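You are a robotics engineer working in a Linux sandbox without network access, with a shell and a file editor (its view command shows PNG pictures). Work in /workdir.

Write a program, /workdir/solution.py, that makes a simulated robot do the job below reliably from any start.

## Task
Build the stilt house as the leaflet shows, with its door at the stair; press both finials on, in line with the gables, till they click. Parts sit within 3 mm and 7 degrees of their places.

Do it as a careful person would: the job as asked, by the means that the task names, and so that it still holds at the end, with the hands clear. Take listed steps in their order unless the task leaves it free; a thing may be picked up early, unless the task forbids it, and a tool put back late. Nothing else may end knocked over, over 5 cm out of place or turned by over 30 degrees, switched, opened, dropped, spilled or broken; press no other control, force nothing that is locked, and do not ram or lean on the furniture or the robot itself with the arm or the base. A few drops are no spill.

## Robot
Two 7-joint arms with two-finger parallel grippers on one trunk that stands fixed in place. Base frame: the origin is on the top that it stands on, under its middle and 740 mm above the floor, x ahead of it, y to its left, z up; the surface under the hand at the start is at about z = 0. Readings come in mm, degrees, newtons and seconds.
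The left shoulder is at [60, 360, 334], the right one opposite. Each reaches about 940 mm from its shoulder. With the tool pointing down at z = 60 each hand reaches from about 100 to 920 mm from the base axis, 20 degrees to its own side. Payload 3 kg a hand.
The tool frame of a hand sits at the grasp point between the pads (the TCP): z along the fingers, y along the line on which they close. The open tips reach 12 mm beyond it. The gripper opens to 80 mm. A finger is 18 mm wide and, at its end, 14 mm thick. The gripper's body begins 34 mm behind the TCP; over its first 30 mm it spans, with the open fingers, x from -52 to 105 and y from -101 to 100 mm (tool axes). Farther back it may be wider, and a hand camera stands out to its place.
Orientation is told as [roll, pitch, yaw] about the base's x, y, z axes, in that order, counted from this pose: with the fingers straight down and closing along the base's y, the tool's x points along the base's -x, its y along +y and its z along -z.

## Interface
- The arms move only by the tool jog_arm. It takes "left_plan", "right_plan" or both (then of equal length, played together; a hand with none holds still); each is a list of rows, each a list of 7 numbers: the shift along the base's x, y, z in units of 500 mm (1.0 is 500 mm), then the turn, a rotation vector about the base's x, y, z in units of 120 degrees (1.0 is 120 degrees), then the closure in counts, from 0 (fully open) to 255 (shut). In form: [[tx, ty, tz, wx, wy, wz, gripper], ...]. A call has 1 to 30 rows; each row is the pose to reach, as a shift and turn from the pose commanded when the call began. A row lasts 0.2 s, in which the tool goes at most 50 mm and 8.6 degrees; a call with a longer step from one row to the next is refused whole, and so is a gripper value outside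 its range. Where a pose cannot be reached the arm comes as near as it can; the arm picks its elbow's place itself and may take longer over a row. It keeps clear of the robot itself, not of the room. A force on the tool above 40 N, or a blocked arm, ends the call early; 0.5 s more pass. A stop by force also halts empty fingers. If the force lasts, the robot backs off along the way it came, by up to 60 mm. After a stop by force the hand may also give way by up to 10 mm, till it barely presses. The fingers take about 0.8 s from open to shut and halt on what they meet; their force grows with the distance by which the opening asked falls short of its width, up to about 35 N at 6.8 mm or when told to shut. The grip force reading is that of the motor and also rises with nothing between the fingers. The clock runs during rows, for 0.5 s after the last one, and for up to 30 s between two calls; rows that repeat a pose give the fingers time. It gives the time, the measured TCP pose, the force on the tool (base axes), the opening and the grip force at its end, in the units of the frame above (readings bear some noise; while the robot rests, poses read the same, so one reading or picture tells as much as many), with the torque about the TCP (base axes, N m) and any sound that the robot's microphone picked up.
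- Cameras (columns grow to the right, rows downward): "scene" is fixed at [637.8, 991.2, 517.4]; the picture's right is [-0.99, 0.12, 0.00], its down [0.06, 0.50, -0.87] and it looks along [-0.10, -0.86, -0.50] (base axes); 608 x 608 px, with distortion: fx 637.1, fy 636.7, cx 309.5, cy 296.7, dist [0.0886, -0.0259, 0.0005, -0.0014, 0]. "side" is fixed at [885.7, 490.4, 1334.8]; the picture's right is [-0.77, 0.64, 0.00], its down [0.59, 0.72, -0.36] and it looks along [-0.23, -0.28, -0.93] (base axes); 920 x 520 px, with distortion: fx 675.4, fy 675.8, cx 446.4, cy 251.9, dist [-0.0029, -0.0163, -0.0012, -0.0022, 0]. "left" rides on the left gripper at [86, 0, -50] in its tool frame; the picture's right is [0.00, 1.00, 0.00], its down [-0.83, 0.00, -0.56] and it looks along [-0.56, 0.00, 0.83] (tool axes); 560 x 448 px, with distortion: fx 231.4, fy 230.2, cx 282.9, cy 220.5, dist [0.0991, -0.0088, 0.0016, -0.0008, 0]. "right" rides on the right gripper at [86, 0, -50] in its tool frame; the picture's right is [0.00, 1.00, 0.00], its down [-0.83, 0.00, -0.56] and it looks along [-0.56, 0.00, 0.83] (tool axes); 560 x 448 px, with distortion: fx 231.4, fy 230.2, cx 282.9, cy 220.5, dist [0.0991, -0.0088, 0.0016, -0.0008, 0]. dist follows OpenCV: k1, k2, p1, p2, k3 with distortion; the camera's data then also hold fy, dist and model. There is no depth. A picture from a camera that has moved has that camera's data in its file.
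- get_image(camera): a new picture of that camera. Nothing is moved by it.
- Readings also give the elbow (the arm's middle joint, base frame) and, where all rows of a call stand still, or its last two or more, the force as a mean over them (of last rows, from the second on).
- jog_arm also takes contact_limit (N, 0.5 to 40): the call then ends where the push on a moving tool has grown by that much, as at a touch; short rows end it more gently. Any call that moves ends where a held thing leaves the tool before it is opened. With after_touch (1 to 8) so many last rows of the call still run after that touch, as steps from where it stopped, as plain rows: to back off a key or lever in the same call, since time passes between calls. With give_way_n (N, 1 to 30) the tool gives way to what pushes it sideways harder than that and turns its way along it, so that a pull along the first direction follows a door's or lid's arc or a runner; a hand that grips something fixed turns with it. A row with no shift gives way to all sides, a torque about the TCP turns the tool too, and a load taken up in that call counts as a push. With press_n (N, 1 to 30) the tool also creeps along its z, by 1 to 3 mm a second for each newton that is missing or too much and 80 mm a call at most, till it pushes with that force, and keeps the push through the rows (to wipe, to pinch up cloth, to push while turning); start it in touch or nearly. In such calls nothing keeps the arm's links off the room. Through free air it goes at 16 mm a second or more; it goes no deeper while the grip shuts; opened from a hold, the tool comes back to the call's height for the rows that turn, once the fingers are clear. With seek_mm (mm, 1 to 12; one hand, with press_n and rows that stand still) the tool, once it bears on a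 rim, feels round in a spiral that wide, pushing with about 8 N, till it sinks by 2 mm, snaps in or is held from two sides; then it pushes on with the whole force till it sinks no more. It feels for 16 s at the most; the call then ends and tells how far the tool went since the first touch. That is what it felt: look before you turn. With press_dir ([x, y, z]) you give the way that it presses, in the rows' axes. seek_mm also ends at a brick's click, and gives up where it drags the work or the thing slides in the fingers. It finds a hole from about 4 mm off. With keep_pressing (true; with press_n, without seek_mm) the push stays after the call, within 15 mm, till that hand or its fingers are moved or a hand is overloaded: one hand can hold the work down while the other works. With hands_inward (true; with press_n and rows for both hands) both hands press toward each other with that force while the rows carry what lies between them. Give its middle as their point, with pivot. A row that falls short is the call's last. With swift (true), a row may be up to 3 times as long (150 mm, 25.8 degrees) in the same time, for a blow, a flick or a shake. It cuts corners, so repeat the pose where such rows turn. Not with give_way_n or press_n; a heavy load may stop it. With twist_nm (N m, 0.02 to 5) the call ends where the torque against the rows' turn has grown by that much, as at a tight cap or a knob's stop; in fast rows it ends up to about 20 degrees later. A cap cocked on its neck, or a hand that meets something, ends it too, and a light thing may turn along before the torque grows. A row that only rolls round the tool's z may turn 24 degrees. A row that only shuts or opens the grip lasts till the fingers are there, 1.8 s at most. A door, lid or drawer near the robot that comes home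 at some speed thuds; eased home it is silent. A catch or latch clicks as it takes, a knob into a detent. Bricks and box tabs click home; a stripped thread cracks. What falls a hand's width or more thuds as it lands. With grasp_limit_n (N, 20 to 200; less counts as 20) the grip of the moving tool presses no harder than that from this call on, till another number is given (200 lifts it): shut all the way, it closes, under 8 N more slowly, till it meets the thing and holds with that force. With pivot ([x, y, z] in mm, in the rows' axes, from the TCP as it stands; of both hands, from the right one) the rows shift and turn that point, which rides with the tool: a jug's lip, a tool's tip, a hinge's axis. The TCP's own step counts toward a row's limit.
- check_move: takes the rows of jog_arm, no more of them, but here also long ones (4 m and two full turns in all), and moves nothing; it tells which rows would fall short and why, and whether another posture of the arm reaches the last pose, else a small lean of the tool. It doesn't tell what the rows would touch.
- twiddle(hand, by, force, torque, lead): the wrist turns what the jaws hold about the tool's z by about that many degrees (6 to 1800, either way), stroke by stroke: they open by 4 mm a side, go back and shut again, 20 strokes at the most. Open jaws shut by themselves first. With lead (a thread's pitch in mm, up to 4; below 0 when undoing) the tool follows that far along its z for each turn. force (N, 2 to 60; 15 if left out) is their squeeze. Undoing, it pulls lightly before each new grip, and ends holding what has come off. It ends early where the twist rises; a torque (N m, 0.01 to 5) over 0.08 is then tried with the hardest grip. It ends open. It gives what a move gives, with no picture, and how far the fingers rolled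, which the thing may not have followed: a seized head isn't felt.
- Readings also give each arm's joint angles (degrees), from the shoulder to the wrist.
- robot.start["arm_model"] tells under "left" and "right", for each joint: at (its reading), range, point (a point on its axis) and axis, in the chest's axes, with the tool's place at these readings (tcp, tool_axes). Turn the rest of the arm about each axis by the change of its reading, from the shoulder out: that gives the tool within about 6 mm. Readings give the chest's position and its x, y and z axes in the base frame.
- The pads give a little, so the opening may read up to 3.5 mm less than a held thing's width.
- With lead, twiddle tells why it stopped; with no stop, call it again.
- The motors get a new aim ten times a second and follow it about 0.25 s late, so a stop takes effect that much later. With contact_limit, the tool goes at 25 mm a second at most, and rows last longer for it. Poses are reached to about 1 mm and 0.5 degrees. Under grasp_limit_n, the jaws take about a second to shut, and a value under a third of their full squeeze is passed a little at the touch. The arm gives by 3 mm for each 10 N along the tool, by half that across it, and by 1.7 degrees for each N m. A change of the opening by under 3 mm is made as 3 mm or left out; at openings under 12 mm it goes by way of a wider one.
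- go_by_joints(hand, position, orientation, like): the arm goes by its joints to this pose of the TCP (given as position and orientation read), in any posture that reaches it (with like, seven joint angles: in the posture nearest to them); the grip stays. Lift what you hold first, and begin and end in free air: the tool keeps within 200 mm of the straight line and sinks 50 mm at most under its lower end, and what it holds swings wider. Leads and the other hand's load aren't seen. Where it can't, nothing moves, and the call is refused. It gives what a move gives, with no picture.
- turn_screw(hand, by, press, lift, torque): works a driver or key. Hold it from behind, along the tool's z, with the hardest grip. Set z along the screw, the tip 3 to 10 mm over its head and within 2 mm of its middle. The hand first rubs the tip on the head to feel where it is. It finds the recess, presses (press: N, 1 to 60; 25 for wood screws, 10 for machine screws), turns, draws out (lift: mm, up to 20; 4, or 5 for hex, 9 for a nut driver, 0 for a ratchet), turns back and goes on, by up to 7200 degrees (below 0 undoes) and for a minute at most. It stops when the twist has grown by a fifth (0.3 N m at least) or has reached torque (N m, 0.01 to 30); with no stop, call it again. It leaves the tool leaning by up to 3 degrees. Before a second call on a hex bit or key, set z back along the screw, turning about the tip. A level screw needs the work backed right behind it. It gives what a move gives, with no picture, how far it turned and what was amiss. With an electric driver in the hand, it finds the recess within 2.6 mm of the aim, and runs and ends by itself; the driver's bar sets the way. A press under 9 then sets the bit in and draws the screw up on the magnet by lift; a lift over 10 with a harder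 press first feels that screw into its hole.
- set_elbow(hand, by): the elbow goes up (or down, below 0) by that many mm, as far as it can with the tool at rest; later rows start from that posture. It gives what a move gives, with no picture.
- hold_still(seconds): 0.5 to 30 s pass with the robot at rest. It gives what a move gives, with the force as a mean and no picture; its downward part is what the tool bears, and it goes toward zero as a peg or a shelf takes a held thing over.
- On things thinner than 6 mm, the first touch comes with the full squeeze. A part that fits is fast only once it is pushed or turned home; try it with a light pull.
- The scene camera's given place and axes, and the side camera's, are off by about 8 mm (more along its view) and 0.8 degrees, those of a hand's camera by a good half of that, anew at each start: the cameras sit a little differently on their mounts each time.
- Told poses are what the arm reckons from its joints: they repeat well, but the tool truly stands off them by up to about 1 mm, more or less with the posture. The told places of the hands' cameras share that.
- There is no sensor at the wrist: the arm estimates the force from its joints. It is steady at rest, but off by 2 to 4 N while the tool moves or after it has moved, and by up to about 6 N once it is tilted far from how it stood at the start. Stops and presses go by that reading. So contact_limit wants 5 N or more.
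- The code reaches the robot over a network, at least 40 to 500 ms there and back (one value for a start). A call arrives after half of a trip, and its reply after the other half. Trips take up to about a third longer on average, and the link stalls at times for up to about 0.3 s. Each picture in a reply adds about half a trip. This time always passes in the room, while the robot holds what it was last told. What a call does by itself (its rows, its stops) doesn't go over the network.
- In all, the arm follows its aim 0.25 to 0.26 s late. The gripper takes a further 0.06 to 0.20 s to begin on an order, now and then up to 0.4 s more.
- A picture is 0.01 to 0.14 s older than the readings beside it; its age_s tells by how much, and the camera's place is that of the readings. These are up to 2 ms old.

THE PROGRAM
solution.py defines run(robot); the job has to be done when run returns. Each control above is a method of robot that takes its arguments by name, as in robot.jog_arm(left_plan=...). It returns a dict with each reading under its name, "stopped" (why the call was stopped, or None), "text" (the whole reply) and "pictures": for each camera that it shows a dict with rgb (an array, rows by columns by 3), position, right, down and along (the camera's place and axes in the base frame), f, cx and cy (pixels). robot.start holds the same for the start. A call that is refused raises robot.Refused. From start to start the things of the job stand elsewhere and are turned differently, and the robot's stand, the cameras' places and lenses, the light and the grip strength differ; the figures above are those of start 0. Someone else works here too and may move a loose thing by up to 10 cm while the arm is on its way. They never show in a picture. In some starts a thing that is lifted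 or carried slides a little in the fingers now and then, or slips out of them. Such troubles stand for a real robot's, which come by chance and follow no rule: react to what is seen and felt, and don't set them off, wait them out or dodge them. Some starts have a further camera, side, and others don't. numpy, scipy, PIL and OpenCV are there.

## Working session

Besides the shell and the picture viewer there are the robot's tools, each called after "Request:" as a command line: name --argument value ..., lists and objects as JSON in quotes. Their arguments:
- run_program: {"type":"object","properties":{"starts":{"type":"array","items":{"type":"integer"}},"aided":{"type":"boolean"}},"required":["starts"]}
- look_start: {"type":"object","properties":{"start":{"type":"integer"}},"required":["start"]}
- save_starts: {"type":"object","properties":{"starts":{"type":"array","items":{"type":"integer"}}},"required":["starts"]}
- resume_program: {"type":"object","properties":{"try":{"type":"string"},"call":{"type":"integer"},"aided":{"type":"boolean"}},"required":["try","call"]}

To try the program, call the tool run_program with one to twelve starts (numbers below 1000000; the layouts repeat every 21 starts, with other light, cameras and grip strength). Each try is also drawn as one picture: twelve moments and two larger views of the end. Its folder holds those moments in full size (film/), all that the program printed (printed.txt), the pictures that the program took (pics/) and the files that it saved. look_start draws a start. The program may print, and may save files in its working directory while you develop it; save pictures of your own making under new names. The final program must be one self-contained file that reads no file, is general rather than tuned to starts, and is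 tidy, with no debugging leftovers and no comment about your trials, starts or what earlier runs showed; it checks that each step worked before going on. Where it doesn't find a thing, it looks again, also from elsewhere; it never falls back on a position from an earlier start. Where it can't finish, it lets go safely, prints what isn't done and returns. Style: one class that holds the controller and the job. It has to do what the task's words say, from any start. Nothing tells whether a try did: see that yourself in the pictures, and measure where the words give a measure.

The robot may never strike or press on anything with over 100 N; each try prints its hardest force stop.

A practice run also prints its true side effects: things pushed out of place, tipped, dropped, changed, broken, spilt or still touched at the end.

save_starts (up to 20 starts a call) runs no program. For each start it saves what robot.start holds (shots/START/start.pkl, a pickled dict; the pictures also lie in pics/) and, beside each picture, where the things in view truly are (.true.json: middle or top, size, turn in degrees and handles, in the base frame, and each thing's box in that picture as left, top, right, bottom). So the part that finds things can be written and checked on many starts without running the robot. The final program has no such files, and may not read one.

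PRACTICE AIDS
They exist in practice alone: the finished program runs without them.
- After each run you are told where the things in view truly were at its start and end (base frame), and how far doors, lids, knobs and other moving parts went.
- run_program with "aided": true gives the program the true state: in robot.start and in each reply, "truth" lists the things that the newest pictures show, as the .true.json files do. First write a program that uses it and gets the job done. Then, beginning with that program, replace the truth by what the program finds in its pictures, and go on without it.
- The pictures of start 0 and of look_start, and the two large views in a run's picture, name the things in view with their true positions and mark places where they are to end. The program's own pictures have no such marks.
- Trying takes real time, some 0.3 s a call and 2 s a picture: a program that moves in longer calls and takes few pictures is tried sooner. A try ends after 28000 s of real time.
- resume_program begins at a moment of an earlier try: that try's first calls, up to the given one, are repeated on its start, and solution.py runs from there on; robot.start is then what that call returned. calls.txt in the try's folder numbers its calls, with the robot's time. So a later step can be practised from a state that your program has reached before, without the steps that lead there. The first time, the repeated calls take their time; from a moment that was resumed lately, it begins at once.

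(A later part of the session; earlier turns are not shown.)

```bash
cd /workdir; cat dev/harness.py dev/logs.py dev/fake.py dev/calls.py dev/build.sh; tail -50 runs/021_start66/log.txt
```

```text
# ================= dev harness =================
import pickle, time, os, sys, traceback
np.set_printoptions(precision=1, suppress=True, linewidth=200)
_print = print; _log = []
def print(*a, loud=False, **k):
    if not _log: _log.append(open('log.txt', 'w'))
    _print(*a, file=_log[0], flush=True, **k)
    if loud or str(a[0]).startswith(('Trying', 'Not done', 'FAIL', 'END', 'MISHAPS')): _print(*a, **k)
class Rec:
    fuse = None
    def jog_arm(s, **kw):
        """test only: lets a load go after it has been carried some way"""
        key = s.fuse and s.fuse[0] + '_plan'
        if key in kw and kw[key][0][6] == 255 and len(kw) == 1:
            rows = np.array(kw[key]); way = np.cumsum(norm(np.diff(rows[:, :3] * 500, axis=0, prepend=np.zeros((1, 3))), axis=1))
            if way[-1] < s.fuse[1]: s.fuse[1] -= way[-1]
            else:
                k = int(np.argmax(way >= s.fuse[1])); rows = kw[key][:k + 2]; c = max(0, int(255 * (1 - (s.fuse[2] + 14) / 80))); s.fuse = None
                rows = [r[:6] + [c if i >= k else 255] for i, r in enumerate(rows)]; jog = s.__getattr__('jog_arm')
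                jog(**{key: rows + rows[-1:] * 3}); rep = jog(**{key: [[0] * 6 + [255]]})
                print('DROP injected at call', s.n, np.round(rep[key[:-4] + 'position']))
                return dict(rep, stopped='the held thing left the tool')
        return s.__getattr__('jog_arm')(**kw)
    def __init__(s, robot): s.r = robot; s.start = robot.start; s.n = 0; s.f = open('replay.pkl', 'wb'); s.last = None; s.dump('start', {}, robot.start); s.Refused = robot.Refused; s.clock = 0
    def dump(s, name, kw, rep):
        rep = dict(rep); rep['pictures'] = {k: dict(p, rgb=cv2.imencode('.png', p['rgb'])[1]) for k, p in (rep.get('pictures') or {}).items()}
        pickle.dump((name, kw, rep), s.f); s.f.flush()
    def __getattr__(s, name):
        def call(**kw):
            rep = getattr(s.r, name)(**kw); s.n += 1; s.dump(name, kw, rep); s.last = rep; s.clock = rep.get('clock', s.clock)
            if name != 'get_image':
                extra = [l for l in rep['text'].split('\n') if 'sound' in l or 'heard' in l or 'out of reach' in l]
                if rep.get('stopped') or extra: print(f'   [{s.n}] {name} stopped={str(rep.get("stopped"))[:150]}', *[e[:150] for e in extra])
            return rep
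        return call
B = StiltHouseBuilder
def wrap(name, after=None, before=None):
    if not hasattr(B, name): return
    f = getattr(B, name)
    def g(s, *a, **k):
        c = before(s, *a, **k) if before else None
        r = f(s, *a, **k)
        if after: after(s, r, c, *a, **k)
        return r
    setattr(B, name, g)
def dd(s, a, b): return '%s %s' % s.difference(a, b)
def _merit(s, r, c, *a, **k): s.m = r
wrap('merit', _merit)
exec(open('/workdir/dev/logs.py').read())
def plain(t): return dict(vars(t), shape=None, seat=getattr(t.seat, 'number', t.seat))
def index(s, t): return ([i for i, x in enumerate(s.things) if x is t] + [t and plain(t)])[0]
def state(s, full=False):
    arms = {h: dict(vars(a), view=None, load=index(s, a.load), sightings=a.sightings[:10] if full else []) for h, a in s.arms.items()}
    return dict(things=[plain(t) for t in s.things], missing=[plain(t) for t in s.missing], table=s.table, arms=arms, start={k: v for k, v in s.start0.items() if k != 'pictures'} if full else None)
def checkpoint(s, tag): pickle.dump(state(s, True), open(f'cp_{tag}.pkl', 'wb'))
def snapshot(s, tag, views, subjects):
    if not isinstance(s.robot, Rec): return
    st = state(s); st['views'] = [dict(vars(v), arm=v.arm.name, image=None, maps=None, tints=None, relief=None) for v in views]; st['subjects'] = [index(s, t) for t in subjects]; st['call'] = s.robot.n
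    pickle.dump(('snap', tag, st), s.robot.f)
def _look(s, r, c, *a): r.call = s.robot.n
wrap('look', _look)
def caller():
    f = sys._getframe()
    while f.f_code.co_name in ('caller', '<lambda>', 'g', '<genexpr>', '<listcomp>'): f = f.f_back
    return f.f_code.co_name
wrap('merit', lambda s, r, c, t, views: caller() != 'find' and snapshot(s, caller(), views, [t]))
wrap('fit', before=lambda s, views, groups, *a, **k: caller() != 'find' and snapshot(s, 'pre ' + caller(), views, groups[0][0] if groups else []))
def restore(robot, path):
    st = pickle.load(open(path, 'rb')); live = robot.start; robot.start = st['start']; s = B(robot); s.start0 = st['start']
    for h, a in s.arms.items(): vars(a).update(st['arms'][h])
    s.things = [Record(**dict({'astray': False, **t}, shape=s.shapes[t['kind']])) for t in st['things']]; s.board = s.of_kind('board')[0]; s.table = st.get('table'); s.missing = [Record(**dict(t, shape=s.shapes[t['kind']])) for t in st.get('missing', [])]
    for a in s.arms.values(): a.load = s.things[a.load] if isinstance(a.load, int) else None
    s.note_readings(robot.hold_still(seconds=0.5))
    for a in s.arms.values(): s.look(a)
    return s
_seats = B.make_seats
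def seats(s):
    L = _seats(s)
    for k, x in enumerate(L): x.number = k
    for t in s.things:
        if isinstance(t.seat, int): t.seat = L[t.seat]
    return L[:globals().get('LIMIT', 99)]
B.make_seats = seats
def run(robot):
    robot = Rec(robot) if 'replaying' not in vars(type(robot)) else robot; t0 = time.time()
    if globals().get('RESUME'):
        s = restore(robot, RESUME); s.take_stock = lambda: None
    else:
        s = B(robot); s.start0 = robot.start
    globals()['S'] = s
    try: (globals().get('MAIN') or B.run)(s)
    except Exception as e: print('FAIL', e if type(e) is RuntimeError else traceback.format_exc()[-900:])
    checkpoint(s, robot.n)
    print(f'END clock {robot.clock:.0f} cpu {time.process_time():.0f} real {time.time() - t0:.0f} calls {robot.n}')
    print('MISHAPS', [(x.kind, x.mishaps) for x in s.seats if x.mishaps], 'OPEN', [x.kind for x in s.open_seats()])
def _fill(s, seat, *a, **k): checkpoint(s, f'{s.robot.n}'); print(f'== {seat.kind} {seat.number} @call {s.robot.n} t={s.robot.clock:.0f}')
wrap('work_on', before=_fill)
def _find(s, r, c, kind, views, rests, near=None, level=True):
    print(f'{kind[:6]} {r[1]:.2f}', r[0] and s.middle(r[0]).round().astype(int), end='; ') if not near else print(f'   find level={level} {r[1]:.2f}', r[0] and (s.middle(r[0]).round(), r[0].pose[:3, 2].round(2).tolist()))
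wrap('find', _find)
wrap('take_stock', lambda s, r, c: print('\neyes', *[dd(s, np.eye(4), a.eye) for a in s.arms.values()]))
wrap('search_about', lambda s, r, *a, **k: setattr(s, 'm', r))
wrap('approach', before=lambda s, r: print(' plan', f'{r.arm.name} c{r.cost:.0f} w{r.grasp.width} lean {s.lean(r.pick.low.tool,(0,0,-1)):.0f}/{s.lean(r.place.low.tool,(0,0,-1)):.0f} open {r.pick.low.opening:.0f}/{r.place.low.opening:.0f}'))
wrap('confirm', lambda s, r, c, t, *a: print(f' [{s.robot.n}] confirm m{s.m:.2f}', dd(s, c, t.pose)), lambda s, t, *a: t.pose)
def _load(s, r, c, arm, views, base=None):
    m = s.m; s.merit(arm.load, views); print(f' [{s.robot.n}] load m{m:.2f}/{s.m:.2f} s{r[1]:.0f}', dd(s, c[0], arm.grasp), 'base', base and dd(s, c[1], base.pose), 'vis', [int(s.visible_edges(v, arm.load, s.things)[3].sum()) for v in views])
wrap('measure_load', _load, lambda s, arm, views, base=None: (arm.grasp, base and base.pose))
wrap('lower', lambda s, r, c, arm, goal, *a: print(f' lower {r:.1f} F', arm.force, 'off', s.difference(goal, arm.tool @ arm.grasp)[0]))
wrap('put_down', lambda s, r, c, plan: print(' put down', plan.pose[:3, 3]))
wrap('check_seat', lambda s, r, c, arm, t: print(f' [{s.robot.n}] seat m{s.m:.2f}', dd(s, t.seat.base.pose @ t.seat.pose @ min(t.shape.twins, key=lambda w: abs(s.twist(t.seat.base.pose @ t.seat.pose @ w, t.pose))), t.pose)))
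wrap('jog', lambda s, r, c, arm, poses, **k: 'press_n' in k and print(f' press {k["press_n"]} F', arm.force, (arm.tool - c)[:3, 3], arm.opening, s.clicked), lambda s, arm, *a, **k: arm.tool)
def _miss(s, t): print(f' [{s.robot.n}] MISS {t.kind} by {sys._getframe(2).f_code.co_name} m{getattr(s, "m", 0):.2f} at', s.middle(t), 'held' if s.holder(t) else '')
wrap('miss', before=_miss)
wrap('find_missing', before=lambda s: s.missing and checkpoint(s, f'{s.robot.n}'))
wrap('best_place', lambda s, r, c, t, views, d: print(f'  [{s.robot.n}] best place {t.kind} m{r[1]:.2f} views {len(views)}', s.middle(r[0]), r[0].pose[:3, 2].round(2).tolist()))
wrap('inspect', before=lambda s: print(f'== inspect @call {s.robot.n} t={s.robot.clock:.0f}'))
wrap('check_things', before=lambda s, things, views: print('  check', *[f'{t.kind[:4]} {s.merit(t, views):.2f}/{sum(s.visible_edges(v, t, s.things)[3].sum() for v in views):.0f}' for t in things]))

def _arm_drop(s, r, c, t, plan):
    if not isinstance(s.robot, Rec): return
    if not hasattr(s, 'dice'): s.dice = np.random.default_rng(int(abs(s.start0['left_position'][0]) * 10) + globals().get('SEED', 0)); s.dropped = []
    s.robot.fuse = None
    if plan.grasp.width != 4 and s.dice.random() < globals().get('DROPS', {}).get(t.kind, 0) and len(s.dropped) < globals().get('MOST', 99) and (t.kind not in s.dropped or globals().get('AGAIN')):
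        s.dropped.append(t.kind); s.robot.fuse = [plan.arm.name, s.dice.uniform(30, 300), plan.grasp.width]
wrap('grip', _arm_drop)
wrap('measure_roof', lambda s, r, c, *a: print('  roof slip', s.of_kind('roof')[0].seat and s.roof_slip()))

wrap('hand_over', before=lambda s, p: print(f' [{s.robot.n}] hand over {p.first.arm.name} w{p.first.grasp.width:.0f} > w{p.second.grasp.width:.0f}'))
"""kinematic stand-in: plans the whole job on a saved layout without pictures"""
import sys; sys.path.insert(0,'/workdir/dev'); sys.path.insert(0,'/tmp')
from off import *
from scipy.spatial import ConvexHull
from scipy.spatial.transform import Rotation
import json,traceback
def layout(s):
    th={}
    for f in sum([glob.glob(f'/workdir/shots/{k}/pics/*.true.json') for k in (s+21,s)],[]):
        for t in json.load(open(f))['things']:
            key=[k for k in th if k[0]==t['name'] and norm(np.subtract(k[1],t['centre']))<10]
            th[key[0] if key else (t['name'],tuple(t['centre']))]=t
    b=B(NS(Refused=KeyError,start=pickle.load(open(f'/workdir/shots/{s}/start.pkl','rb')))); b.things=[true_thing(b,t) for t in th.values()]
    for h,a in b.arms.items(): b.make_view(a,b.robot.start['pictures'][h])
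    b.table=ConvexHull([b.middle(t)[:2] for t in b.things if t.kind!='leaflet']).equations
    for r in b.RACKS: b.add_rack(r)
    if not any(t.kind=='leaflet' for t in b.things): b.things.append(b.make_thing('leaflet',b.pose(*({10:((230,62,0),(0,0,4))}.get(s) or ((225,50,0),(0,0,0))))))
    b.board=b.of_kind('board')[0]
    return b
def faked(b,log):
    b.rowcount=0
    def jog(arm,poses,**k):
        b.rowcount+=len(poses)+3
        st=b.follow(arm,poses)
        if st is None: log.append(f'!reach {arm.name}'); return False
        if poses: arm.tool,arm.joints=poses[-1],st[-1].joints
        arm.opening=80*(1-arm.closure/255) if arm.closure<255 else arm.width if arm.load else b.width
        if arm.load: arm.load.pose=arm.tool@arm.grasp
        g=b.gap_between(arm,b.other(arm))
        if g<5 and not b.passing: log.append(f'!arms {g:.0f}')
        if 'press_n' in k: b.clicked=True
        return True
    b.jog=jog
    def cp(arm,j): arm.joints=j; b.rowcount+=13; b.resets+=1; return True
    b.change_posture=cp; b.resets=0
    park=b.park; b.parks=0
    def pk(arm): b.parks+=1; park(arm)
    b.park=pk
    def look(arm): arm.view=b.changed(b.imagined_view(arm,b.other(arm)),tool=arm.tool); return arm.view
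    b.look=look; b.fit=lambda *a,**k:None; b.merit=lambda *a,**k:0.9; b.search_about=lambda *a,**k:0.9; b.take_stock=lambda:None
    grip=b.grip; close=b.close_on
    def co(arm,t,g,poses): b.width=g.width; return close(arm,t,g,poses)
    b.close_on=co; ho=b.hand_over
    def h(plan): log.append(f'PASS {plan.first.arm.name[0]} w{plan.first.grasp.width}>{plan.second.grasp.width} leans {b.lean(plan.giving.near.tool,(0,0,-1)):.0f}/{b.lean(plan.taking.near.tool,(0,0,-1)):.0f}'); b.passing=True; ho(plan); b.passing=False
    b.hand_over=h; b.passing=False
    def seek(t): log.append('SEEK'); t.pose=t.last; return []
    b.seek=seek; miss=b.miss
    def m(t): t.last=t.pose; miss(t)
    b.miss=m; b.check_things=lambda *a:None
    def g(t,p):
        grip(t,p); a,c=p.pick.low,p.place.low
        log.append(f"{t.kind[:4]} {p.arm.name[0]} {b.lean(a.tool,(0,0,-1)):.0f}/{b.lean(c.tool,(0,0,-1)):.0f} c{p.cost:.0f}"+''.join(f' g{x:.0f}' for x in [min(b.hand_gap(e.tool,e.opening,b.standing(t)) for e in(a,c))] if x<8))
    b.grip=g
    lower=b.lower
    def l(arm,goal,entry):
        if len(b.free_spots(arm.load))>=0: log[-1]+=' v%d/%d'%tuple(b.visible_edges(a.view,arm.load,b.things)[3].sum() for a in(arm,b.other(arm)))
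        return lower(arm,goal,entry)
    b.lower=l
    pd=b.put_down
    def p(plan): pd(plan); log[-1]+=f' ASIDE'
    b.put_down=p
if __name__=='__main__':
    for s in map(int,sys.argv[1:]):
        b=layout(s); log=[]; faked(b,log); t0=time.time()
        try: b.build(); b.clear_hands()
        except Exception as e: log.append('FAIL '+(str(e) if isinstance(e,RuntimeError) else traceback.format_exc()))
        print(s,f'{time.time()-t0:.0f}s {b.rowcount*.2:.0f}s r{b.resets} p{b.parks}','; '.join(l for l in log if not (l[:6] in('stil r','gabl r','floo l','roof l','wind r','door r') and ' g' not in l and '/0 ' not in l[-6:]+' ' and 'ASIDE' not in l)),flush=True)
"""calls.py run lo hi: lists calls"""
from rp import *
run,R,SN=records(sys.argv[1])
for n in range(int(sys.argv[2]),int(sys.argv[3])+1):
    name,kw,rep=R[n]
    if name=='get_image': print(n,'img',kw['camera']); continue
    hs=[h for h in('left','right') if h+'_plan' in kw] or [kw.get('hand','left')]
    for h in hs:
        rows=kw.get(h+'_plan',[])
        print(n,name[:4],h[0],len(rows),{k:v for k,v in kw.items() if 'plan' not in k and k not in('position','orientation','like','hand')} or '','t%.0f'%rep['clock'],np.round(rep[h+'_position'],1),np.round(rep[h+'_orientation']),'F',np.round(rep[h+'_wrist_force'],1),'w%.1f'%rep[h+'_gripper_width'],'g%.0f'%rep[h+'_grip_force'],str(rep.get('stopped') or '')[:70],rep.get('heard') or '')
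#!/bin/bash
# build.sh final | dev ["extra python" | file]
cd /workdir
cat $(ls src/p*.py | LC_ALL=C sort) > solution.py
if [ "$1" != final ]; then cat dev/harness.py >> solution.py; if [ -f "$2" ]; then cat "$2" >> solution.py; else echo -e "$2" >> solution.py; fi; fi
python -c "import solution"
== gable 8 @call 261 t=479
 plan left c11 w5 lean 0/0 open 25/21
 [266] confirm m0.53 [-0.   0.5  0.1] [0. 0. 0.]
 [274] load m0.76/0.88 s2 [-0.9 -0.6 -0.2] [-0.  -0.4  0.3] base [ 0.  -0.  -0.1] [-0.  0. -0.] vis [146, 244]
 [277] load m0.72/0.75 s1 [-0.3 -0.  -0.2] [ 0.  -0.5  0. ] base [ 0. -0.  0.] [-0.  0.  0.] vis [145, 166]
   [279] jog_arm stopped=stopped in row 6 (left hand): the force on the tool changed by as much as was asked; the commanded pose now lies on the row's line, as far along as th
 lower 7.9 F [0.1 0.3 1.6] off [0.4 0.5 7.9]
 [282] load m0.79/0.85 s2 [1.2 0.1 0.1] [-0.   1.1  0. ] base [-0.   0.1 -0. ] [ 0.  -0.   0.1] vis [146, 163]
 lower 0.9 F [-0.1 -0.1  4.3] off [ 0.7 -0.7  0.9]
 [288] seat m0.73 [-0.2  0.4  0.3] [ 0.1 -0.2  0.2]
== jar 9 @call 288 t=526
 plan left c34 w29 lean 20/20 open 49/45
 [294] confirm m0.61 [ 1.6 -0.   0.3] [-0. -0. -0.]
 [304] load m0.56/0.55 s2 [ 1.  -0.3 -0.2] [-0.2  0.4 -0.2] base [-0.1  0.1 -0. ] [-0.   0.  -0.1] vis [151, 86]
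 [307] load m0.50/0.49 s1 [ 0.7  0.1 -0.2] [ 0.1  0.6 -0. ] base [-0.1  0.  -0. ] [-0.  0. -0.] vis [151, 73]
 lower 0.3 F [ 1.7 -0.1  4.5] off [ 0.  -0.3  0.3]
 [313] seat m0.66 [-0.7 -0.3  0.1] [ 0.1  0.6 -0. ]
== stair 10 @call 313 t=580
 plan left c25 w32 lean 10/10 open 52/48
 [318] confirm m0.72 [ 0.5 -0.2  0.2] [0.  0.  0.3]
 [324] load m0.85/0.82 s1 [-0.8  0.2 -0.7] [ 0.2 -0.3  0.7] base None vis [143]
   [326] jog_arm stopped=stopped in row 8 (left hand): the force on the tool changed by as much as was asked; the commanded pose now lies on the row's line, as far along as th
 lower 2.4 F [0.6 0.7 0.5] off [1.2 0.2 2.4]
 put down [510. 450.   0.]
 plan left c89 w32 lean 30/30 open 52/38
 [333] confirm m0.71 [ 0.4 -0.7  0.5] [0.  0.  0.5]
 [340] load m0.74/0.77 s1 [-0.1  0.9 -0.5] [ 0.1 -0.1  0. ] base [-0.2  0.2 -0.1] [ 0.  -0.  -0.2] vis [258, 143]
 [343] load m0.36/0.32 s48 [ -2.3   0.7 -44.6] [-0.2  8.4 -0.2] base [ 0.  -0.2 -0. ] [ 0.  -0.   0.1] vis [103, 48]
Trying again: the stair has slid too far in the fingers.
== stair 10 @call 343 t=647
 [343] MISS stair by lose m0.32 at [671.8 120.2  93.9] held
Trying again: the stair cannot be gripped.
   find level=True 0.19 (array([653.,   2.,  28.]), [0.0, 0.0, 1.0])
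   find level=False 0.00 None
  [355] best place stair m0.19 views 3 [653.2   1.6  28.4] [0.0, 0.0, 1.0]
   find level=True 0.28 (array([ 606., -127.,   29.]), [-0.0, -0.0, 1.0])
   find level=False 0.33 (array([382., 213.,  50.]), [0.31, -0.79, -0.53])
  [363] best place stair m0.33 views 6 [382.4 213.   50. ] [0.31, -0.79, -0.53]
   find level=True 0.20 (array([383., 213.,  50.]), [0.3, -0.79, -0.53])
   find level=False 0.20 (array([363., 195.,  62.]), [0.01, 0.67, -0.74])
  [369] best place stair m0.20 views 5 [362.7 195.1  62.3] [0.01, 0.67, -0.74]
   find level=True 0.24 (array([  81., -516.,   28.]), [-0.0, -0.0, 1.0])
   find level=False 0.40 (array([ 898., -724.,   25.]), [0.5, 0.62, -0.6])
  [376] best place stair m0.40 views 9 [ 898.1 -723.9   25.2] [0.5, 0.62, -0.6]
   find level=True 0.00 None
   find level=False 0.00 None
  [376] best place stair m0.00 views 3 [ 898.1 -723.9   25.2] [0.5, 0.62, -0.6]
Not done, since the stair is not found again. Not in place: stair, roof, finial, finial.
END clock 748 cpu 98 real 919 calls 380
MISHAPS [('window wall', 1), ('stair', 5)] OPEN ['stair', 'roof', 'finial', 'finial']
```

```bash
cd /workdir/dev; python sn.py 021_start66:343 2>&1 | tail -5
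```

```text
(no output)
```

View /workdir/v/a.png

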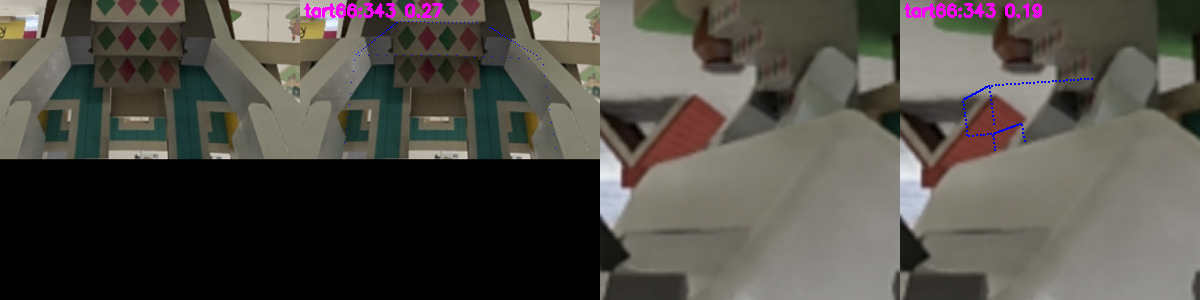

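```bash
cd /workdir/dev; python calls.py 021_start66 333 347; cat lb.py loadset.py
```

```text
333 img left
334 jog_ l 1  t630 [505.5 450.   82.2] [   0.  -30. -180.] F [ 1.4  0.8 -0.5] w51.9 g0  
335 jog_ l 5 {'contact_limit': 9} t632 [505.1 448.8  40.7] [  -0.  -30. -180.] F [0.1 0.3 1.4] w51.9 g0  
336 jog_ l 1  t634 [505.1 448.8  40.9] [  -0.  -30. -180.] F [0.1 0.3 1.3] w31.8 g20  
337 jog_ l 6  t636 [504.9 449.1  80.3] [  -0.  -30. -180.] F [-0.1  0.8 -0.6] w31.8 g20  
338 jog_ l 20  t642 [651.  121.9 194.6] [ -0. -30. 174.] F [-0.3  0.8  0.4] w31.8 g20  
339 img left
340 img right
341 jog_ l 9  t647 [650.5 123.8  65.9] [ -0. -30. 173.] F [ 0.6  1.1 -0.4] w31.8 g20  
342 img left
343 img right
344 jog_ l 4  t652 [650.  124.1 170.1] [ -0. -30. 173.] F [ 0.8 -0.2 -1.4] w31.8 g20  
345 jog_ r 2  t653 [722.9 -60.9 170.1] [  0. -44. 110.] F [ 0.4  0.1 -1.2] w27.9 g0  
346 jog_ r 16  t657 [ 479.8 -439.2  320.4] [-0. -0. -0.] F [ 0.9  1.2 -0.4] w27.9 g0  
347 go_b l 0  t659 [650.4 123.7 169.2] [ -0. -30. 173.] F [ 1.9 -0.6 -1.5] w31.8 g20  
"""bench for in-hand measuring"""
import sys; sys.path.insert(0,'/workdir/dev')
from rp import *
L=pickle.load(open('/tmp/loadset.pkl','rb'))
def load(e):
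    b,V,T=snap({0:(0,0,START0),**e['pics']},e['sn'])
    for v in V: v.play=0.15 if v is V[0] else 1.0
    return b,V,T[0]
def get(run,call): return [e for e in L if e['run'].endswith(run) and e['call']==call][0]
BAD={('020_start11',c) for c in(300,303,308,340,343)}|{('020_start18',c) for c in(292,297,303,309,430,435,441)}|{('020_start19',220),('020_start19',223),('020_start10',377)}
def trial(a):
    i,mode=a; e=L[i]; b,V,t=load(e); arm=b.holder(t); rng=np.random.default_rng(i); b.random=rng; true=e['final']; t.pose=true
    size=0
    if mode:
        size=rng.uniform(2,min(32,0.5*t.shape.radius)); an=rng.uniform(0,6.28); turn=rng.normal()*(6 if mode==1 else 15)
        t.pose=arm.tool@b.pose((size*np.cos(an),0,size*np.sin(an)),(0,turn,0))@inv(arm.tool)@true
    ms=[]; sa=b.search_about
    b.search_about=lambda *a,**k:(ms.append(sa(*a,**k)),ms[-1])[1]
    t0=time.process_time()
    try: b.measure_load(arm,V); err=norm(b.carry(t.pose,t.shape.corners)-b.carry(true,t.shape.corners),axis=1).max()
    except RuntimeError: err=-1
    if t.kind=='jar': err=norm((t.pose-true)[:3,3])
    return e['run'][-7:],e['call'],t.kind,len(V),size,max(ms),err,time.process_time()-t0
if __name__=='__main__':
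    from multiprocessing import Pool
    step=int(sys.argv[1]); idx=[i for i,e in enumerate(L) if (e['run'],e['call']) not in BAD][::step]
    for mode in map(int,sys.argv[2:]):
        with Pool(2) as p: res=p.map(trial,[(i,mode) for i in idx],4)
        print('mode',mode,'n',len(res),'wrong',sum(r[6]>2.5 for r in res),'cpu %.2f'%np.mean([r[7] for r in res]))
        for k in sorted({r[2] for r in res}):
            ok=[r[5] for r in res if r[2]==k and 0<=r[6]<=2.5]; bad=[r for r in res if r[2]==k and not 0<=r[6]<=2.5]
            print(' ',k,len(ok),np.percentile(ok,(0,10,50)).round(2) if ok else '','|',*[f'{r[0][-2:]}:{r[1]} s{r[4]:.0f} m{r[5]:.2f} e{r[6]:.0f};' for r in bad][:8],len(bad))
"""collects all in-hand measurements of recorded tries"""
from rp import *
out=[]
for run in sorted(glob.glob('/workdir/runs/0*')):
    if int(run.split('/')[-1][:3])<int(sys.argv[1]) or not glob.glob(run+'/replay.pkl'): continue
    run,R,SN=records(run); seen=set()
    for k,sn in enumerate(SN):
        st=sn[2]
        if sn[1]=='pre search_about' and st['call'] not in seen and any(isinstance(a['load'],int) and a['load']==st['subjects'][0] for a in st['arms'].values()):
            seen.add(st['call']); last=[s for s in SN[k:k+30] if s[2]['call']==st['call']][-1]
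            pics={d['call']:R[d['call']] for d in st['views']}
            out.append(dict(run=run.split('/')[-1],call=st['call'],sn=sn,pics=pics,kind=st['things'][st['subjects'][0]]['kind'],final=last[2]['things'][st['subjects'][0]]['pose']))
    print(run[-12:],len(out),end='; ')
pickle.dump(out,open('/tmp/loadset.pkl','wb'))
```

```bash
cd /workdir/dev; cat > /tmp/t1.py <<'E'
import sys; sys.path.insert(0,'/workdir/dev')
from rp import *
run,R,SN=records('021_start66')
c=[s for s in SN if s[2]['call']==343]
print([s[1] for s in c])
for s in c:
    b,V,T=snap(R,s)
    if T and T[0].kind=='stair': print(s[1],b.middle(T[0]).round(1),'%.2f'%b.merit(T[0],V),[round(b.merit(T[0],[v]),2) for v in V])
s=[s for s in c if s[1]=='pre search_about'][0]
b,V,T=snap(R,s); ims=[];L=[]
for v in V:
    for d in (0,1): ims.append(draw(b,v,T,crop=T,size=450,pad=20,dots=d)); L.append('')
for v in V:
    b.maps(v); print(v.arm.white)
    im=v.image.copy(); im[v.tints[b.COLOURS.index('tan')]]=(255,0,255); ims.append(np.uint8(np.clip(im,0,255))); L.append('')
mosaic(ims,'/workdir/v/a.png',cols=3,labels=L)
E
python /tmp/t1.py
```

```text
['pre both_views', 'both_views', 'pre search_about', 'search_about', 'pre search_about', 'search_about', 'pre search_about', 'search_about', 'pre search_about', 'search_about', 'pre search_about', 'search_about', 'pre search_about', 'search_about', 'pre search_about', 'search_about', 'pre search_about', 'search_about', 'pre search_about', 'search_about', 'pre search_about', 'search_about', 'pre search_about', 'search_about', 'pre search_about', 'search_about', 'pre search_about', 'search_about', 'pre search_about', 'search_about', 'pre search_about', 'search_about', 'pre search_about', 'search_about', 'pre measure_load', '_load']
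pre search_about [656.  122.7  54.1] 0.10 [np.float64(0.06), np.float64(0.22)]
search_about [656.2 122.8  54.2] 0.08 [np.float64(0.06), np.float64(0.19)]
pre search_about [644.9 124.1  64.3] 0.07 [np.float64(0.04), np.float64(0.17)]
search_about [645.4 124.   64.6] 0.06 [np.float64(0.03), np.float64(0.17)]
pre search_about [657.6 122.5  55.8] 0.07 [np.float64(0.06), np.float64(0.15)]
search_about [656.2 122.8  54.2] 0.08 [np.float64(0.06), np.float64(0.19)]
pre search_about [651.8 123.1  69.7] 0.06 [np.float64(0.06), np.float64(0.09)]
search_about [653.4 122.9  70. ] 0.05 [np.float64(0.04), np.float64(0.09)]
pre search_about [645.4 124.   64.6] 0.08 [np.float64(0.06), np.float64(0.17)]
search_about [645.4 124.   64.6] 0.08 [np.float64(0.06), np.float64(0.17)]
pre search_about [687.5 118.8  83.3] 0.18 [np.float64(0.11), np.float64(0.2)]
search_about [687.5 118.8  83.7] 0.20 [np.float64(0.14), np.float64(0.22)]
pre search_about [671.9 120.6  94.5] 0.17 [np.float64(0.1), np.float64(0.2)]
search_about [671.4 120.4  93.9] 0.17 [np.float64(0.12), np.float64(0.19)]
pre search_about [634.4 125.5  79.2] 0.07 [np.float64(0.04), np.float64(0.15)]
search_about [635.3 125.3  79.8] 0.07 [np.float64(0.05), np.float64(0.13)]
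pre search_about [671.4 120.4  93.9] 0.09 [np.float64(0.03), np.float64(0.19)]
search_about [671.6 120.3  93.8] 0.10 [np.float64(0.03), np.float64(0.19)]
pre search_about [674.1 120.6 102.8] 0.11 [np.float64(0.07), np.float64(0.18)]
search_about [674.2 120.4 102.6] 0.12 [np.float64(0.07), np.float64(0.18)]
pre search_about [701.2 116.3  96.9] 0.12 [np.float64(0.02), np.float64(0.23)]
search_about [701.1 116.3  96.9] 0.12 [np.float64(0.02), np.float64(0.24)]
pre search_about [697.  117.   90.7] 0.14 [np.float64(0.04), np.float64(0.24)]
search_about [697.9 116.8  91. ] 0.15 [np.float64(0.04), np.float64(0.27)]
pre search_about [671.6 120.3  93.8] 0.10 [np.float64(0.04), np.float64(0.19)]
search_about [671.7 120.2  93.9] 0.10 [np.float64(0.04), np.float64(0.19)]
pre search_about [673.2 120.7 102.3] 0.11 [np.float64(0.07), np.float64(0.19)]
search_about [674.1 120.5 102.8] 0.11 [np.float64(0.06), np.float64(0.19)]
pre search_about [671.2 119.7  94.3] 0.10 [np.float64(0.04), np.float64(0.18)]
search_about [671.1 119.9  93.8] 0.09 [np.float64(0.03), np.float64(0.17)]
pre search_about [678.1 119.5  91.6] 0.12 [np.float64(0.02), np.float64(0.25)]
search_about [677.6 119.5  91.4] 0.13 [np.float64(0.03), np.float64(0.24)]
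pre measure_load [671.7 120.2  93.9] 0.31 [np.float64(0.27), np.float64(0.19)]
_load [671.8 120.2  93.9] 0.32 [np.float64(0.27), np.float64(0.19)]
[1.04 1.   0.93]
[1.02 1.   0.94]
```

View /workdir/v/a.png

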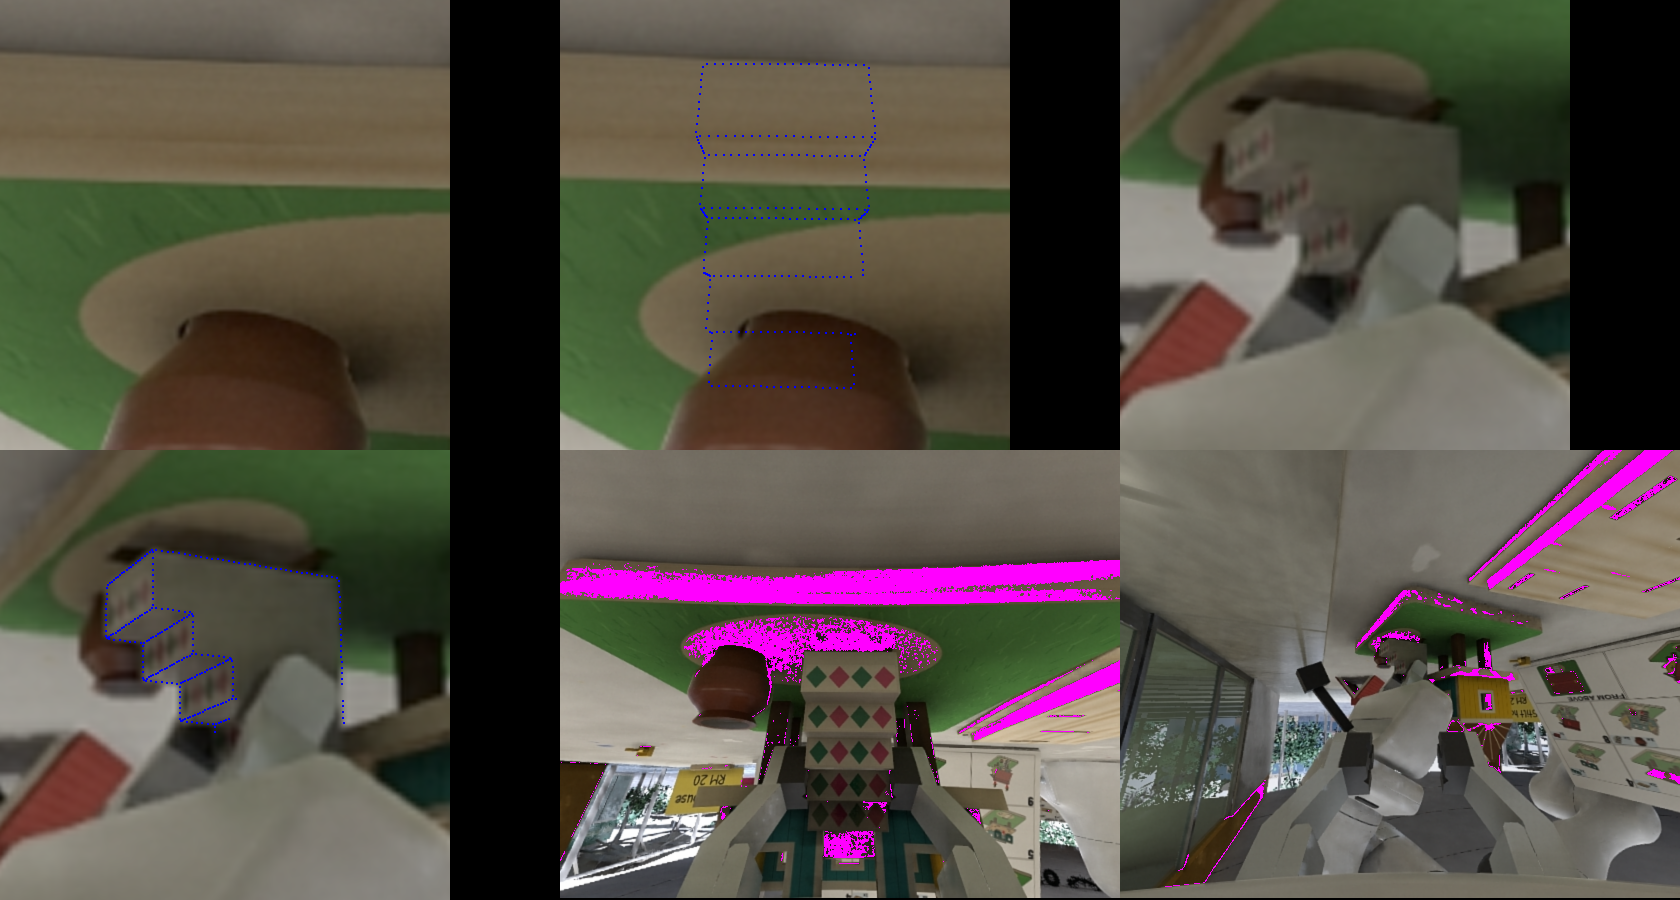

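```bash
cd /workdir/dev; cat > /tmp/t1.py <<'E'
import sys; sys.path.insert(0,'/workdir/dev')
from rp import *
run,R,SN=records('021_start66')
c=[s for s in SN if s[2]['call']==343]
s0=[s for s in c if s[1]=='pre search_about'][0]; s=[s for s in c if s[1]=='both_views'][0]
b0,V0,T0=snap(R,s0); b,V,T=snap(R,s); t=b.arms['left'].load
print(t.pose-T0[0].pose)
ims=[];L=[]
for v in V:
    b.maps(v); im=v.image.copy(); im[v.tints[b.COLOURS.index('grey')]]=(255,0,255); ims.append(np.uint8(np.clip(im,0,255))); L.append('')
    print('merit',b.merit(t,[v]))
    w=b.changed(v,tints=v.tints|True); print('edges only',b.merit(t,[w]))
    hsv=cv2.cvtColor(v.image/v.arm.white,cv2.COLOR_RGB2HSV)
    p=b.carry(t.pose,t.shape.skin[:200,:3]); px=b.project(v,b.carry(inv(b.camera(v)),p)); ok=b.in_picture(v,px)&(b.sight(v,p,b.things)>1)
    x,y=px[ok].round().astype(int).T; print(np.percentile(hsv[y,x],(10,50,90),axis=0).round(2))
mosaic(ims,'/workdir/v/a.png',cols=3,labels=L)
E
python /tmp/t1.py; sed -n 1,244p /workdir/src/p2_shapes.py | grep -n "stair" -A22 | head -90
```

```text
[[0. 0. 0. 0.]
 [0. 0. 0. 0.]
 [0. 0. 0. 0.]
 [0. 0. 0. 0.]]
merit 0.48704064670645
edges only 0.48704064670645
[[32.57  0.1  51.59]
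 [36.74  0.14 82.99]
 [43.59  0.19 91.32]]
merit 0.22480017956220616
edges only 0.6954806240487231
[[32.55  0.09 44.63]
 [55.23  0.18 53.37]
 [70.39  0.21 70.62]]
81:                "jar": self.jar_shape(), "stair": self.stair_shape(), "roof": self.roof_shape(),
82-                "finial": self.finial_shape(), "leaflet": self.leaflet_shape(),
83-                "stilt rack": self.rack_shape(178, 30, 18), "wall rack": self.rack_shape(197, 104, 16)}
84-
85-    def rack_shape(self, length, width, height):
86-        solids = [self.prism(self.rectangle(0, 0, length, width), 4, height),
87-                  self.prism(self.rectangle(0, 0, length + 20, width + 20), 0, 4)]
88-        return self.make_shape(solids, lambda *_: "pale", step=2)
89-
90-    def on_top(self, outlines, height, up=1.0):
91-        return [(self.on_plane(outline, height), np.array([0, 0, up])) for outline in outlines]
92-
93-    def on_both_faces(self, outlines):
94-        return [(self.on_plane(outline, 2.5 * side, 1), np.array([0, side, 0.0]))
95-                for outline in outlines for side in (-1, 1)]
96-
97-    def board_shape(self):
98-        holes = [self.rectangle(x, y, 12.4, 12.4) for x in (-44, 44) for y in (2, 44)]
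99-        yard = self.oval(15.3, -60.9, (53.3, 30.5), 48)
100-        marks = [self.rectangle(0, -53.5, 33, 55), self.oval(47, -62, 10.4, 24)]
101-        marks += [np.array(pair) for pair in zip(yard, np.roll(yard, -1, axis=0))
102-                  if abs(pair[0][0] + pair[1][0]) > 36 or pair[0][1] < -60]
103-
--
187:    def stair_shape(self):
188-        heights = 15 + 10.5 * np.arange(5)
189-        solids = [self.prism(self.rectangle(0, 10.8 * (k - 2), 32, 10.8), 0, height)
190-                  for k, height in enumerate(heights)]
191-        return self.make_shape(solids, lambda _, normal: "grey" if normal[1] > -0.5 else "any",
192-                               colour="grey", pinches=[((0, y, z), (1, 0, 0), 32, (0, 6))
193-                                                       for y, z in ((8, 36), (0, 28), (16, 46))]
194-                               + [((0, 0, 10), (0, 1, 0), 54, (10, 16)), ((0, 21.6, 28.5), (0, 0, 1), 57, (0, 10))])
195-
196-    def roof_shape(self):
197-        solids = [self.prism([(-8, 60.8), (8, 60.8), (8, 82), (-8, 82)], -71, 71, 0)]
198-        for side in (-1, 1):
199-            slope = [(59.1 * side, 0), (53.9 * side, 0), (0, 64.1), (0, 70.3)]
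200-            solids += [self.prism(slope, -71, 71, 0),
201-                       self.turned([(3, 82), (3, 88), (1.8, 90)], 57 * side)]
202-
203-        def paint(point, normal):
204-            return "red" if point[2] < 82.1 and normal[2] > -0.1 else "any"
205-
206-        return self.make_shape(solids, paint, step=2.5, colour="red", symmetry=2,
207-                               pinches=[((x, 0, 76), (0, 1, 0), 16, (0, 4)) for x in (0, -20, 20)]
208-                               + [((x, 48 * side, 10), (0, 0.766 * side, 0.643), 4, (0,))
209-                                  for x in (0, -60, 60) for side in (-1, 1)])
```

View /workdir/v/a.png

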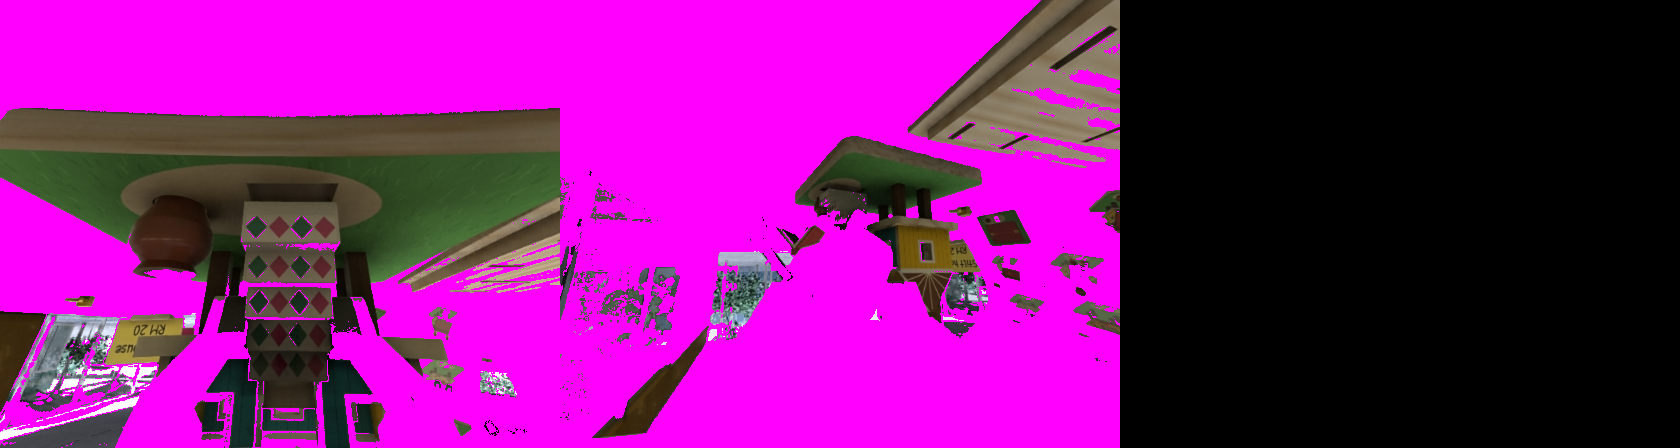

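```bash
cd /workdir/dev; grep -n "== stair" -A14 ../runs/021_start81/log.txt | head -40; ls ../runs/021_start81/*.pkl | tr '\n' ' '; sed -n 1,75p /workdir/src/p2_shapes.py
```

```text
73:== stair 10 @call 268 t=407
74- plan left c1 w32 lean 0/0 open 52/48
75- [274] confirm m0.65 [-0.2 -0.3  0.5] [ 0. -0. -0.]
76- [280] load m0.78/0.78 s0 [0.2 0.3 0.4] [-0.   0.1  0. ] base None vis [301]
77-   [282] jog_arm stopped=stopped in row 8 (left hand): the force on the tool changed by as much as was asked; the commanded pose now lies on the row's line, as far along as th
78- lower 2.9 F [-2.2 -2.6 -0.1] off [0.5 0.1 2.9]
79- put down [480. 390.   0.]
80- plan left c150 w32 lean 20/20 open 52/38
81- [290] confirm m0.67 [ 0.6 -0.3  0.4] [ 0.  -0.  -0.5]
82-Trying again: the left hand finds no way.
83:== stair 10 @call 302 t=479
84-Trying again: the left hand finds no way.
85:== stair 10 @call 305 t=485
86-Trying again: the left hand finds no way.
87:== stair 10 @call 307 t=490
88-Trying again: the left hand finds no way.
89:== stair 10 @call 309 t=495
90-Trying again: the left hand finds no way.
91:== stair 10 @call 311 t=500
92-Trying again: the left hand finds no way.
93:== stair 10 @call 313 t=506
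94-Trying again: the left hand finds no way.
95:== stair 10 @call 315 t=511
96-Not done, since the left hand finds no way. Not in place: stair, roof, finial, finial.
97-END clock 522 cpu 86 real 663 calls 320
98-MISHAPS [('stair', 8)] OPEN ['stair', 'roof', 'finial', 'finial']
../runs/021_start81/cp_109.pkl ../runs/021_start81/cp_132.pkl ../runs/021_start81/cp_154.pkl ../runs/021_start81/cp_178.pkl ../runs/021_start81/cp_201.pkl ../runs/021_start81/cp_222.pkl ../runs/021_start81/cp_244.pkl ../runs/021_start81/cp_268.pkl ../runs/021_start81/cp_302.pkl ../runs/021_start81/cp_305.pkl ../runs/021_start81/cp_307.pkl ../runs/021_start81/cp_309.pkl ../runs/021_start81/cp_311.pkl ../runs/021_start81/cp_313.pkl ../runs/021_start81/cp_315.pkl ../runs/021_start81/cp_320.pkl ../runs/021_start81/cp_38.pkl ../runs/021_start81/cp_61.pkl ../runs/021_start81/cp_81.pkl ../runs/021_start81/replay.pkl     # ------------------------------------------------------------------ the parts' shapes

    def make_shape(self, solids, paint, lines=(), step=1.5, symmetry=1, **facts):
        """Samples the edges and the skin of a union of convex solids.

        paint names the colour at a point with a normal; lines are outlines on the faces,
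        each with its face's normal; facts are kept with the shape.
        """
        hulls = [ConvexHull(corners) for corners in solids]
        planes = [np.unique(hull.equations.round(4), axis=0) for hull in hulls]
        edges, skin = [], []
        for index, hull in enumerate(hulls):
            others = planes[:index] + planes[index + 1:]
            edges.append(self.outer_edges(hull, others, step))
            skin.append(self.outer_skin(hull, others, 2 * step))
        for outline, normal in lines:
            ends = np.roll(outline, -1, axis=0) if len(outline) > 2 else outline[1:]
            edges += [self.edge_samples(a, b, normal, normal, step) for a, b in zip(outline, ends)]
        edges, skin = (self.random.permutation(np.vstack(rows)) for rows in (edges, skin))
        colours = np.array([self.COLOURS.index(paint(row[:3], row[3:])) for row in skin])
        painted = np.nonzero(colours)[0]
        ranks = [np.count_nonzero(colours[:k] == colours[k]) for k in painted]
        spots = painted[np.argsort(ranks, kind="stable")]
        corners = np.vstack(solids)
        low, high = corners.min(axis=0), corners.max(axis=0)
        return Record(planes=planes, edges=edges, skin=skin[spots], colours=colours[spots],
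                      corners=corners,
                      cloud=np.float32(np.vstack([corners, edges[:, :3], skin[:, :3]]).T.copy()),
                      step=step,
                      middle=(low + high) / 2, half=(high - low) / 2,
                      radius=norm(high - low) / 2, grasps=None,
                      twins=[self.spun(360 * k / symmetry) for k in range(symmetry)], **facts)

    def edge_samples(self, start, end, normal, other_normal, step):
        """Rows of point, direction and the normals of the two faces that meet there."""
        count = max(1, round(norm(end - start) / step))
        points = start + np.outer((np.arange(count) + 0.5) / count, end - start)
        rest = np.concatenate([self.unit(end - start), normal, other_normal])
        return np.hstack([points, np.tile(rest, (count, 1))])

    def covered(self, solids, points):
        return np.any([self.depth_in(planes, points) > 0 for planes in solids]
                      + [np.zeros(len(points), bool)], axis=0)

    def outer_edges(self, hull, others, step):
        """A solid's edges, without those that are buried or where a face goes on flat."""
        normals, rows = hull.equations[:, :3], []
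        for face, neighbours in enumerate(hull.neighbors):
            for corner, other in enumerate(neighbours):
                if other > face and normals[face] @ normals[other] < 0.9999:
                    start, end = hull.points[np.delete(hull.simplices[face], corner)]
                    rows.append(self.edge_samples(start, end, normals[face], normals[other], step))
        rows = np.vstack(rows)
        points, first, second = rows[:, :3], rows[:, 6:9], rows[:, 9:]
        keep = ~(self.covered(others, points + 0.2 * first)
                 & self.covered(others, points + 0.2 * second))
        for face, other in ((first, second), (second, first)):
            beyond = points + 0.5 * self.unit(other - face * (face * other).sum(1)[:, None])
            keep &= (self.covered(others, beyond + 0.1 * face)
                     | ~self.covered(others, beyond - 0.1 * face))
        return rows[keep]

    def some_faces(self, hull, count):
        """Faces of a solid, drawn by lot in keeping with their sizes."""
        triangles = hull.points[hull.simplices]
        areas = norm(np.cross(*(triangles[:, k] - triangles[:, 0] for k in (1, 2))), axis=1)
        return self.random.choice(len(areas), count, p=areas / areas.sum())

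    def outer_skin(self, hull, others, step):
        """Rows of point and normal, strewn over the free faces of a solid."""
        faces = self.some_faces(hull, int(hull.area / step ** 2))
        shares = self.random.dirichlet((1, 1, 1), len(faces))
        points = np.einsum("nk,nkd->nd", shares, hull.points[hull.simplices[faces]])
        normals = hull.equations[faces, :3]
        return np.hstack([points, normals])[~self.covered(others, points + 0.2 * normals)]
```

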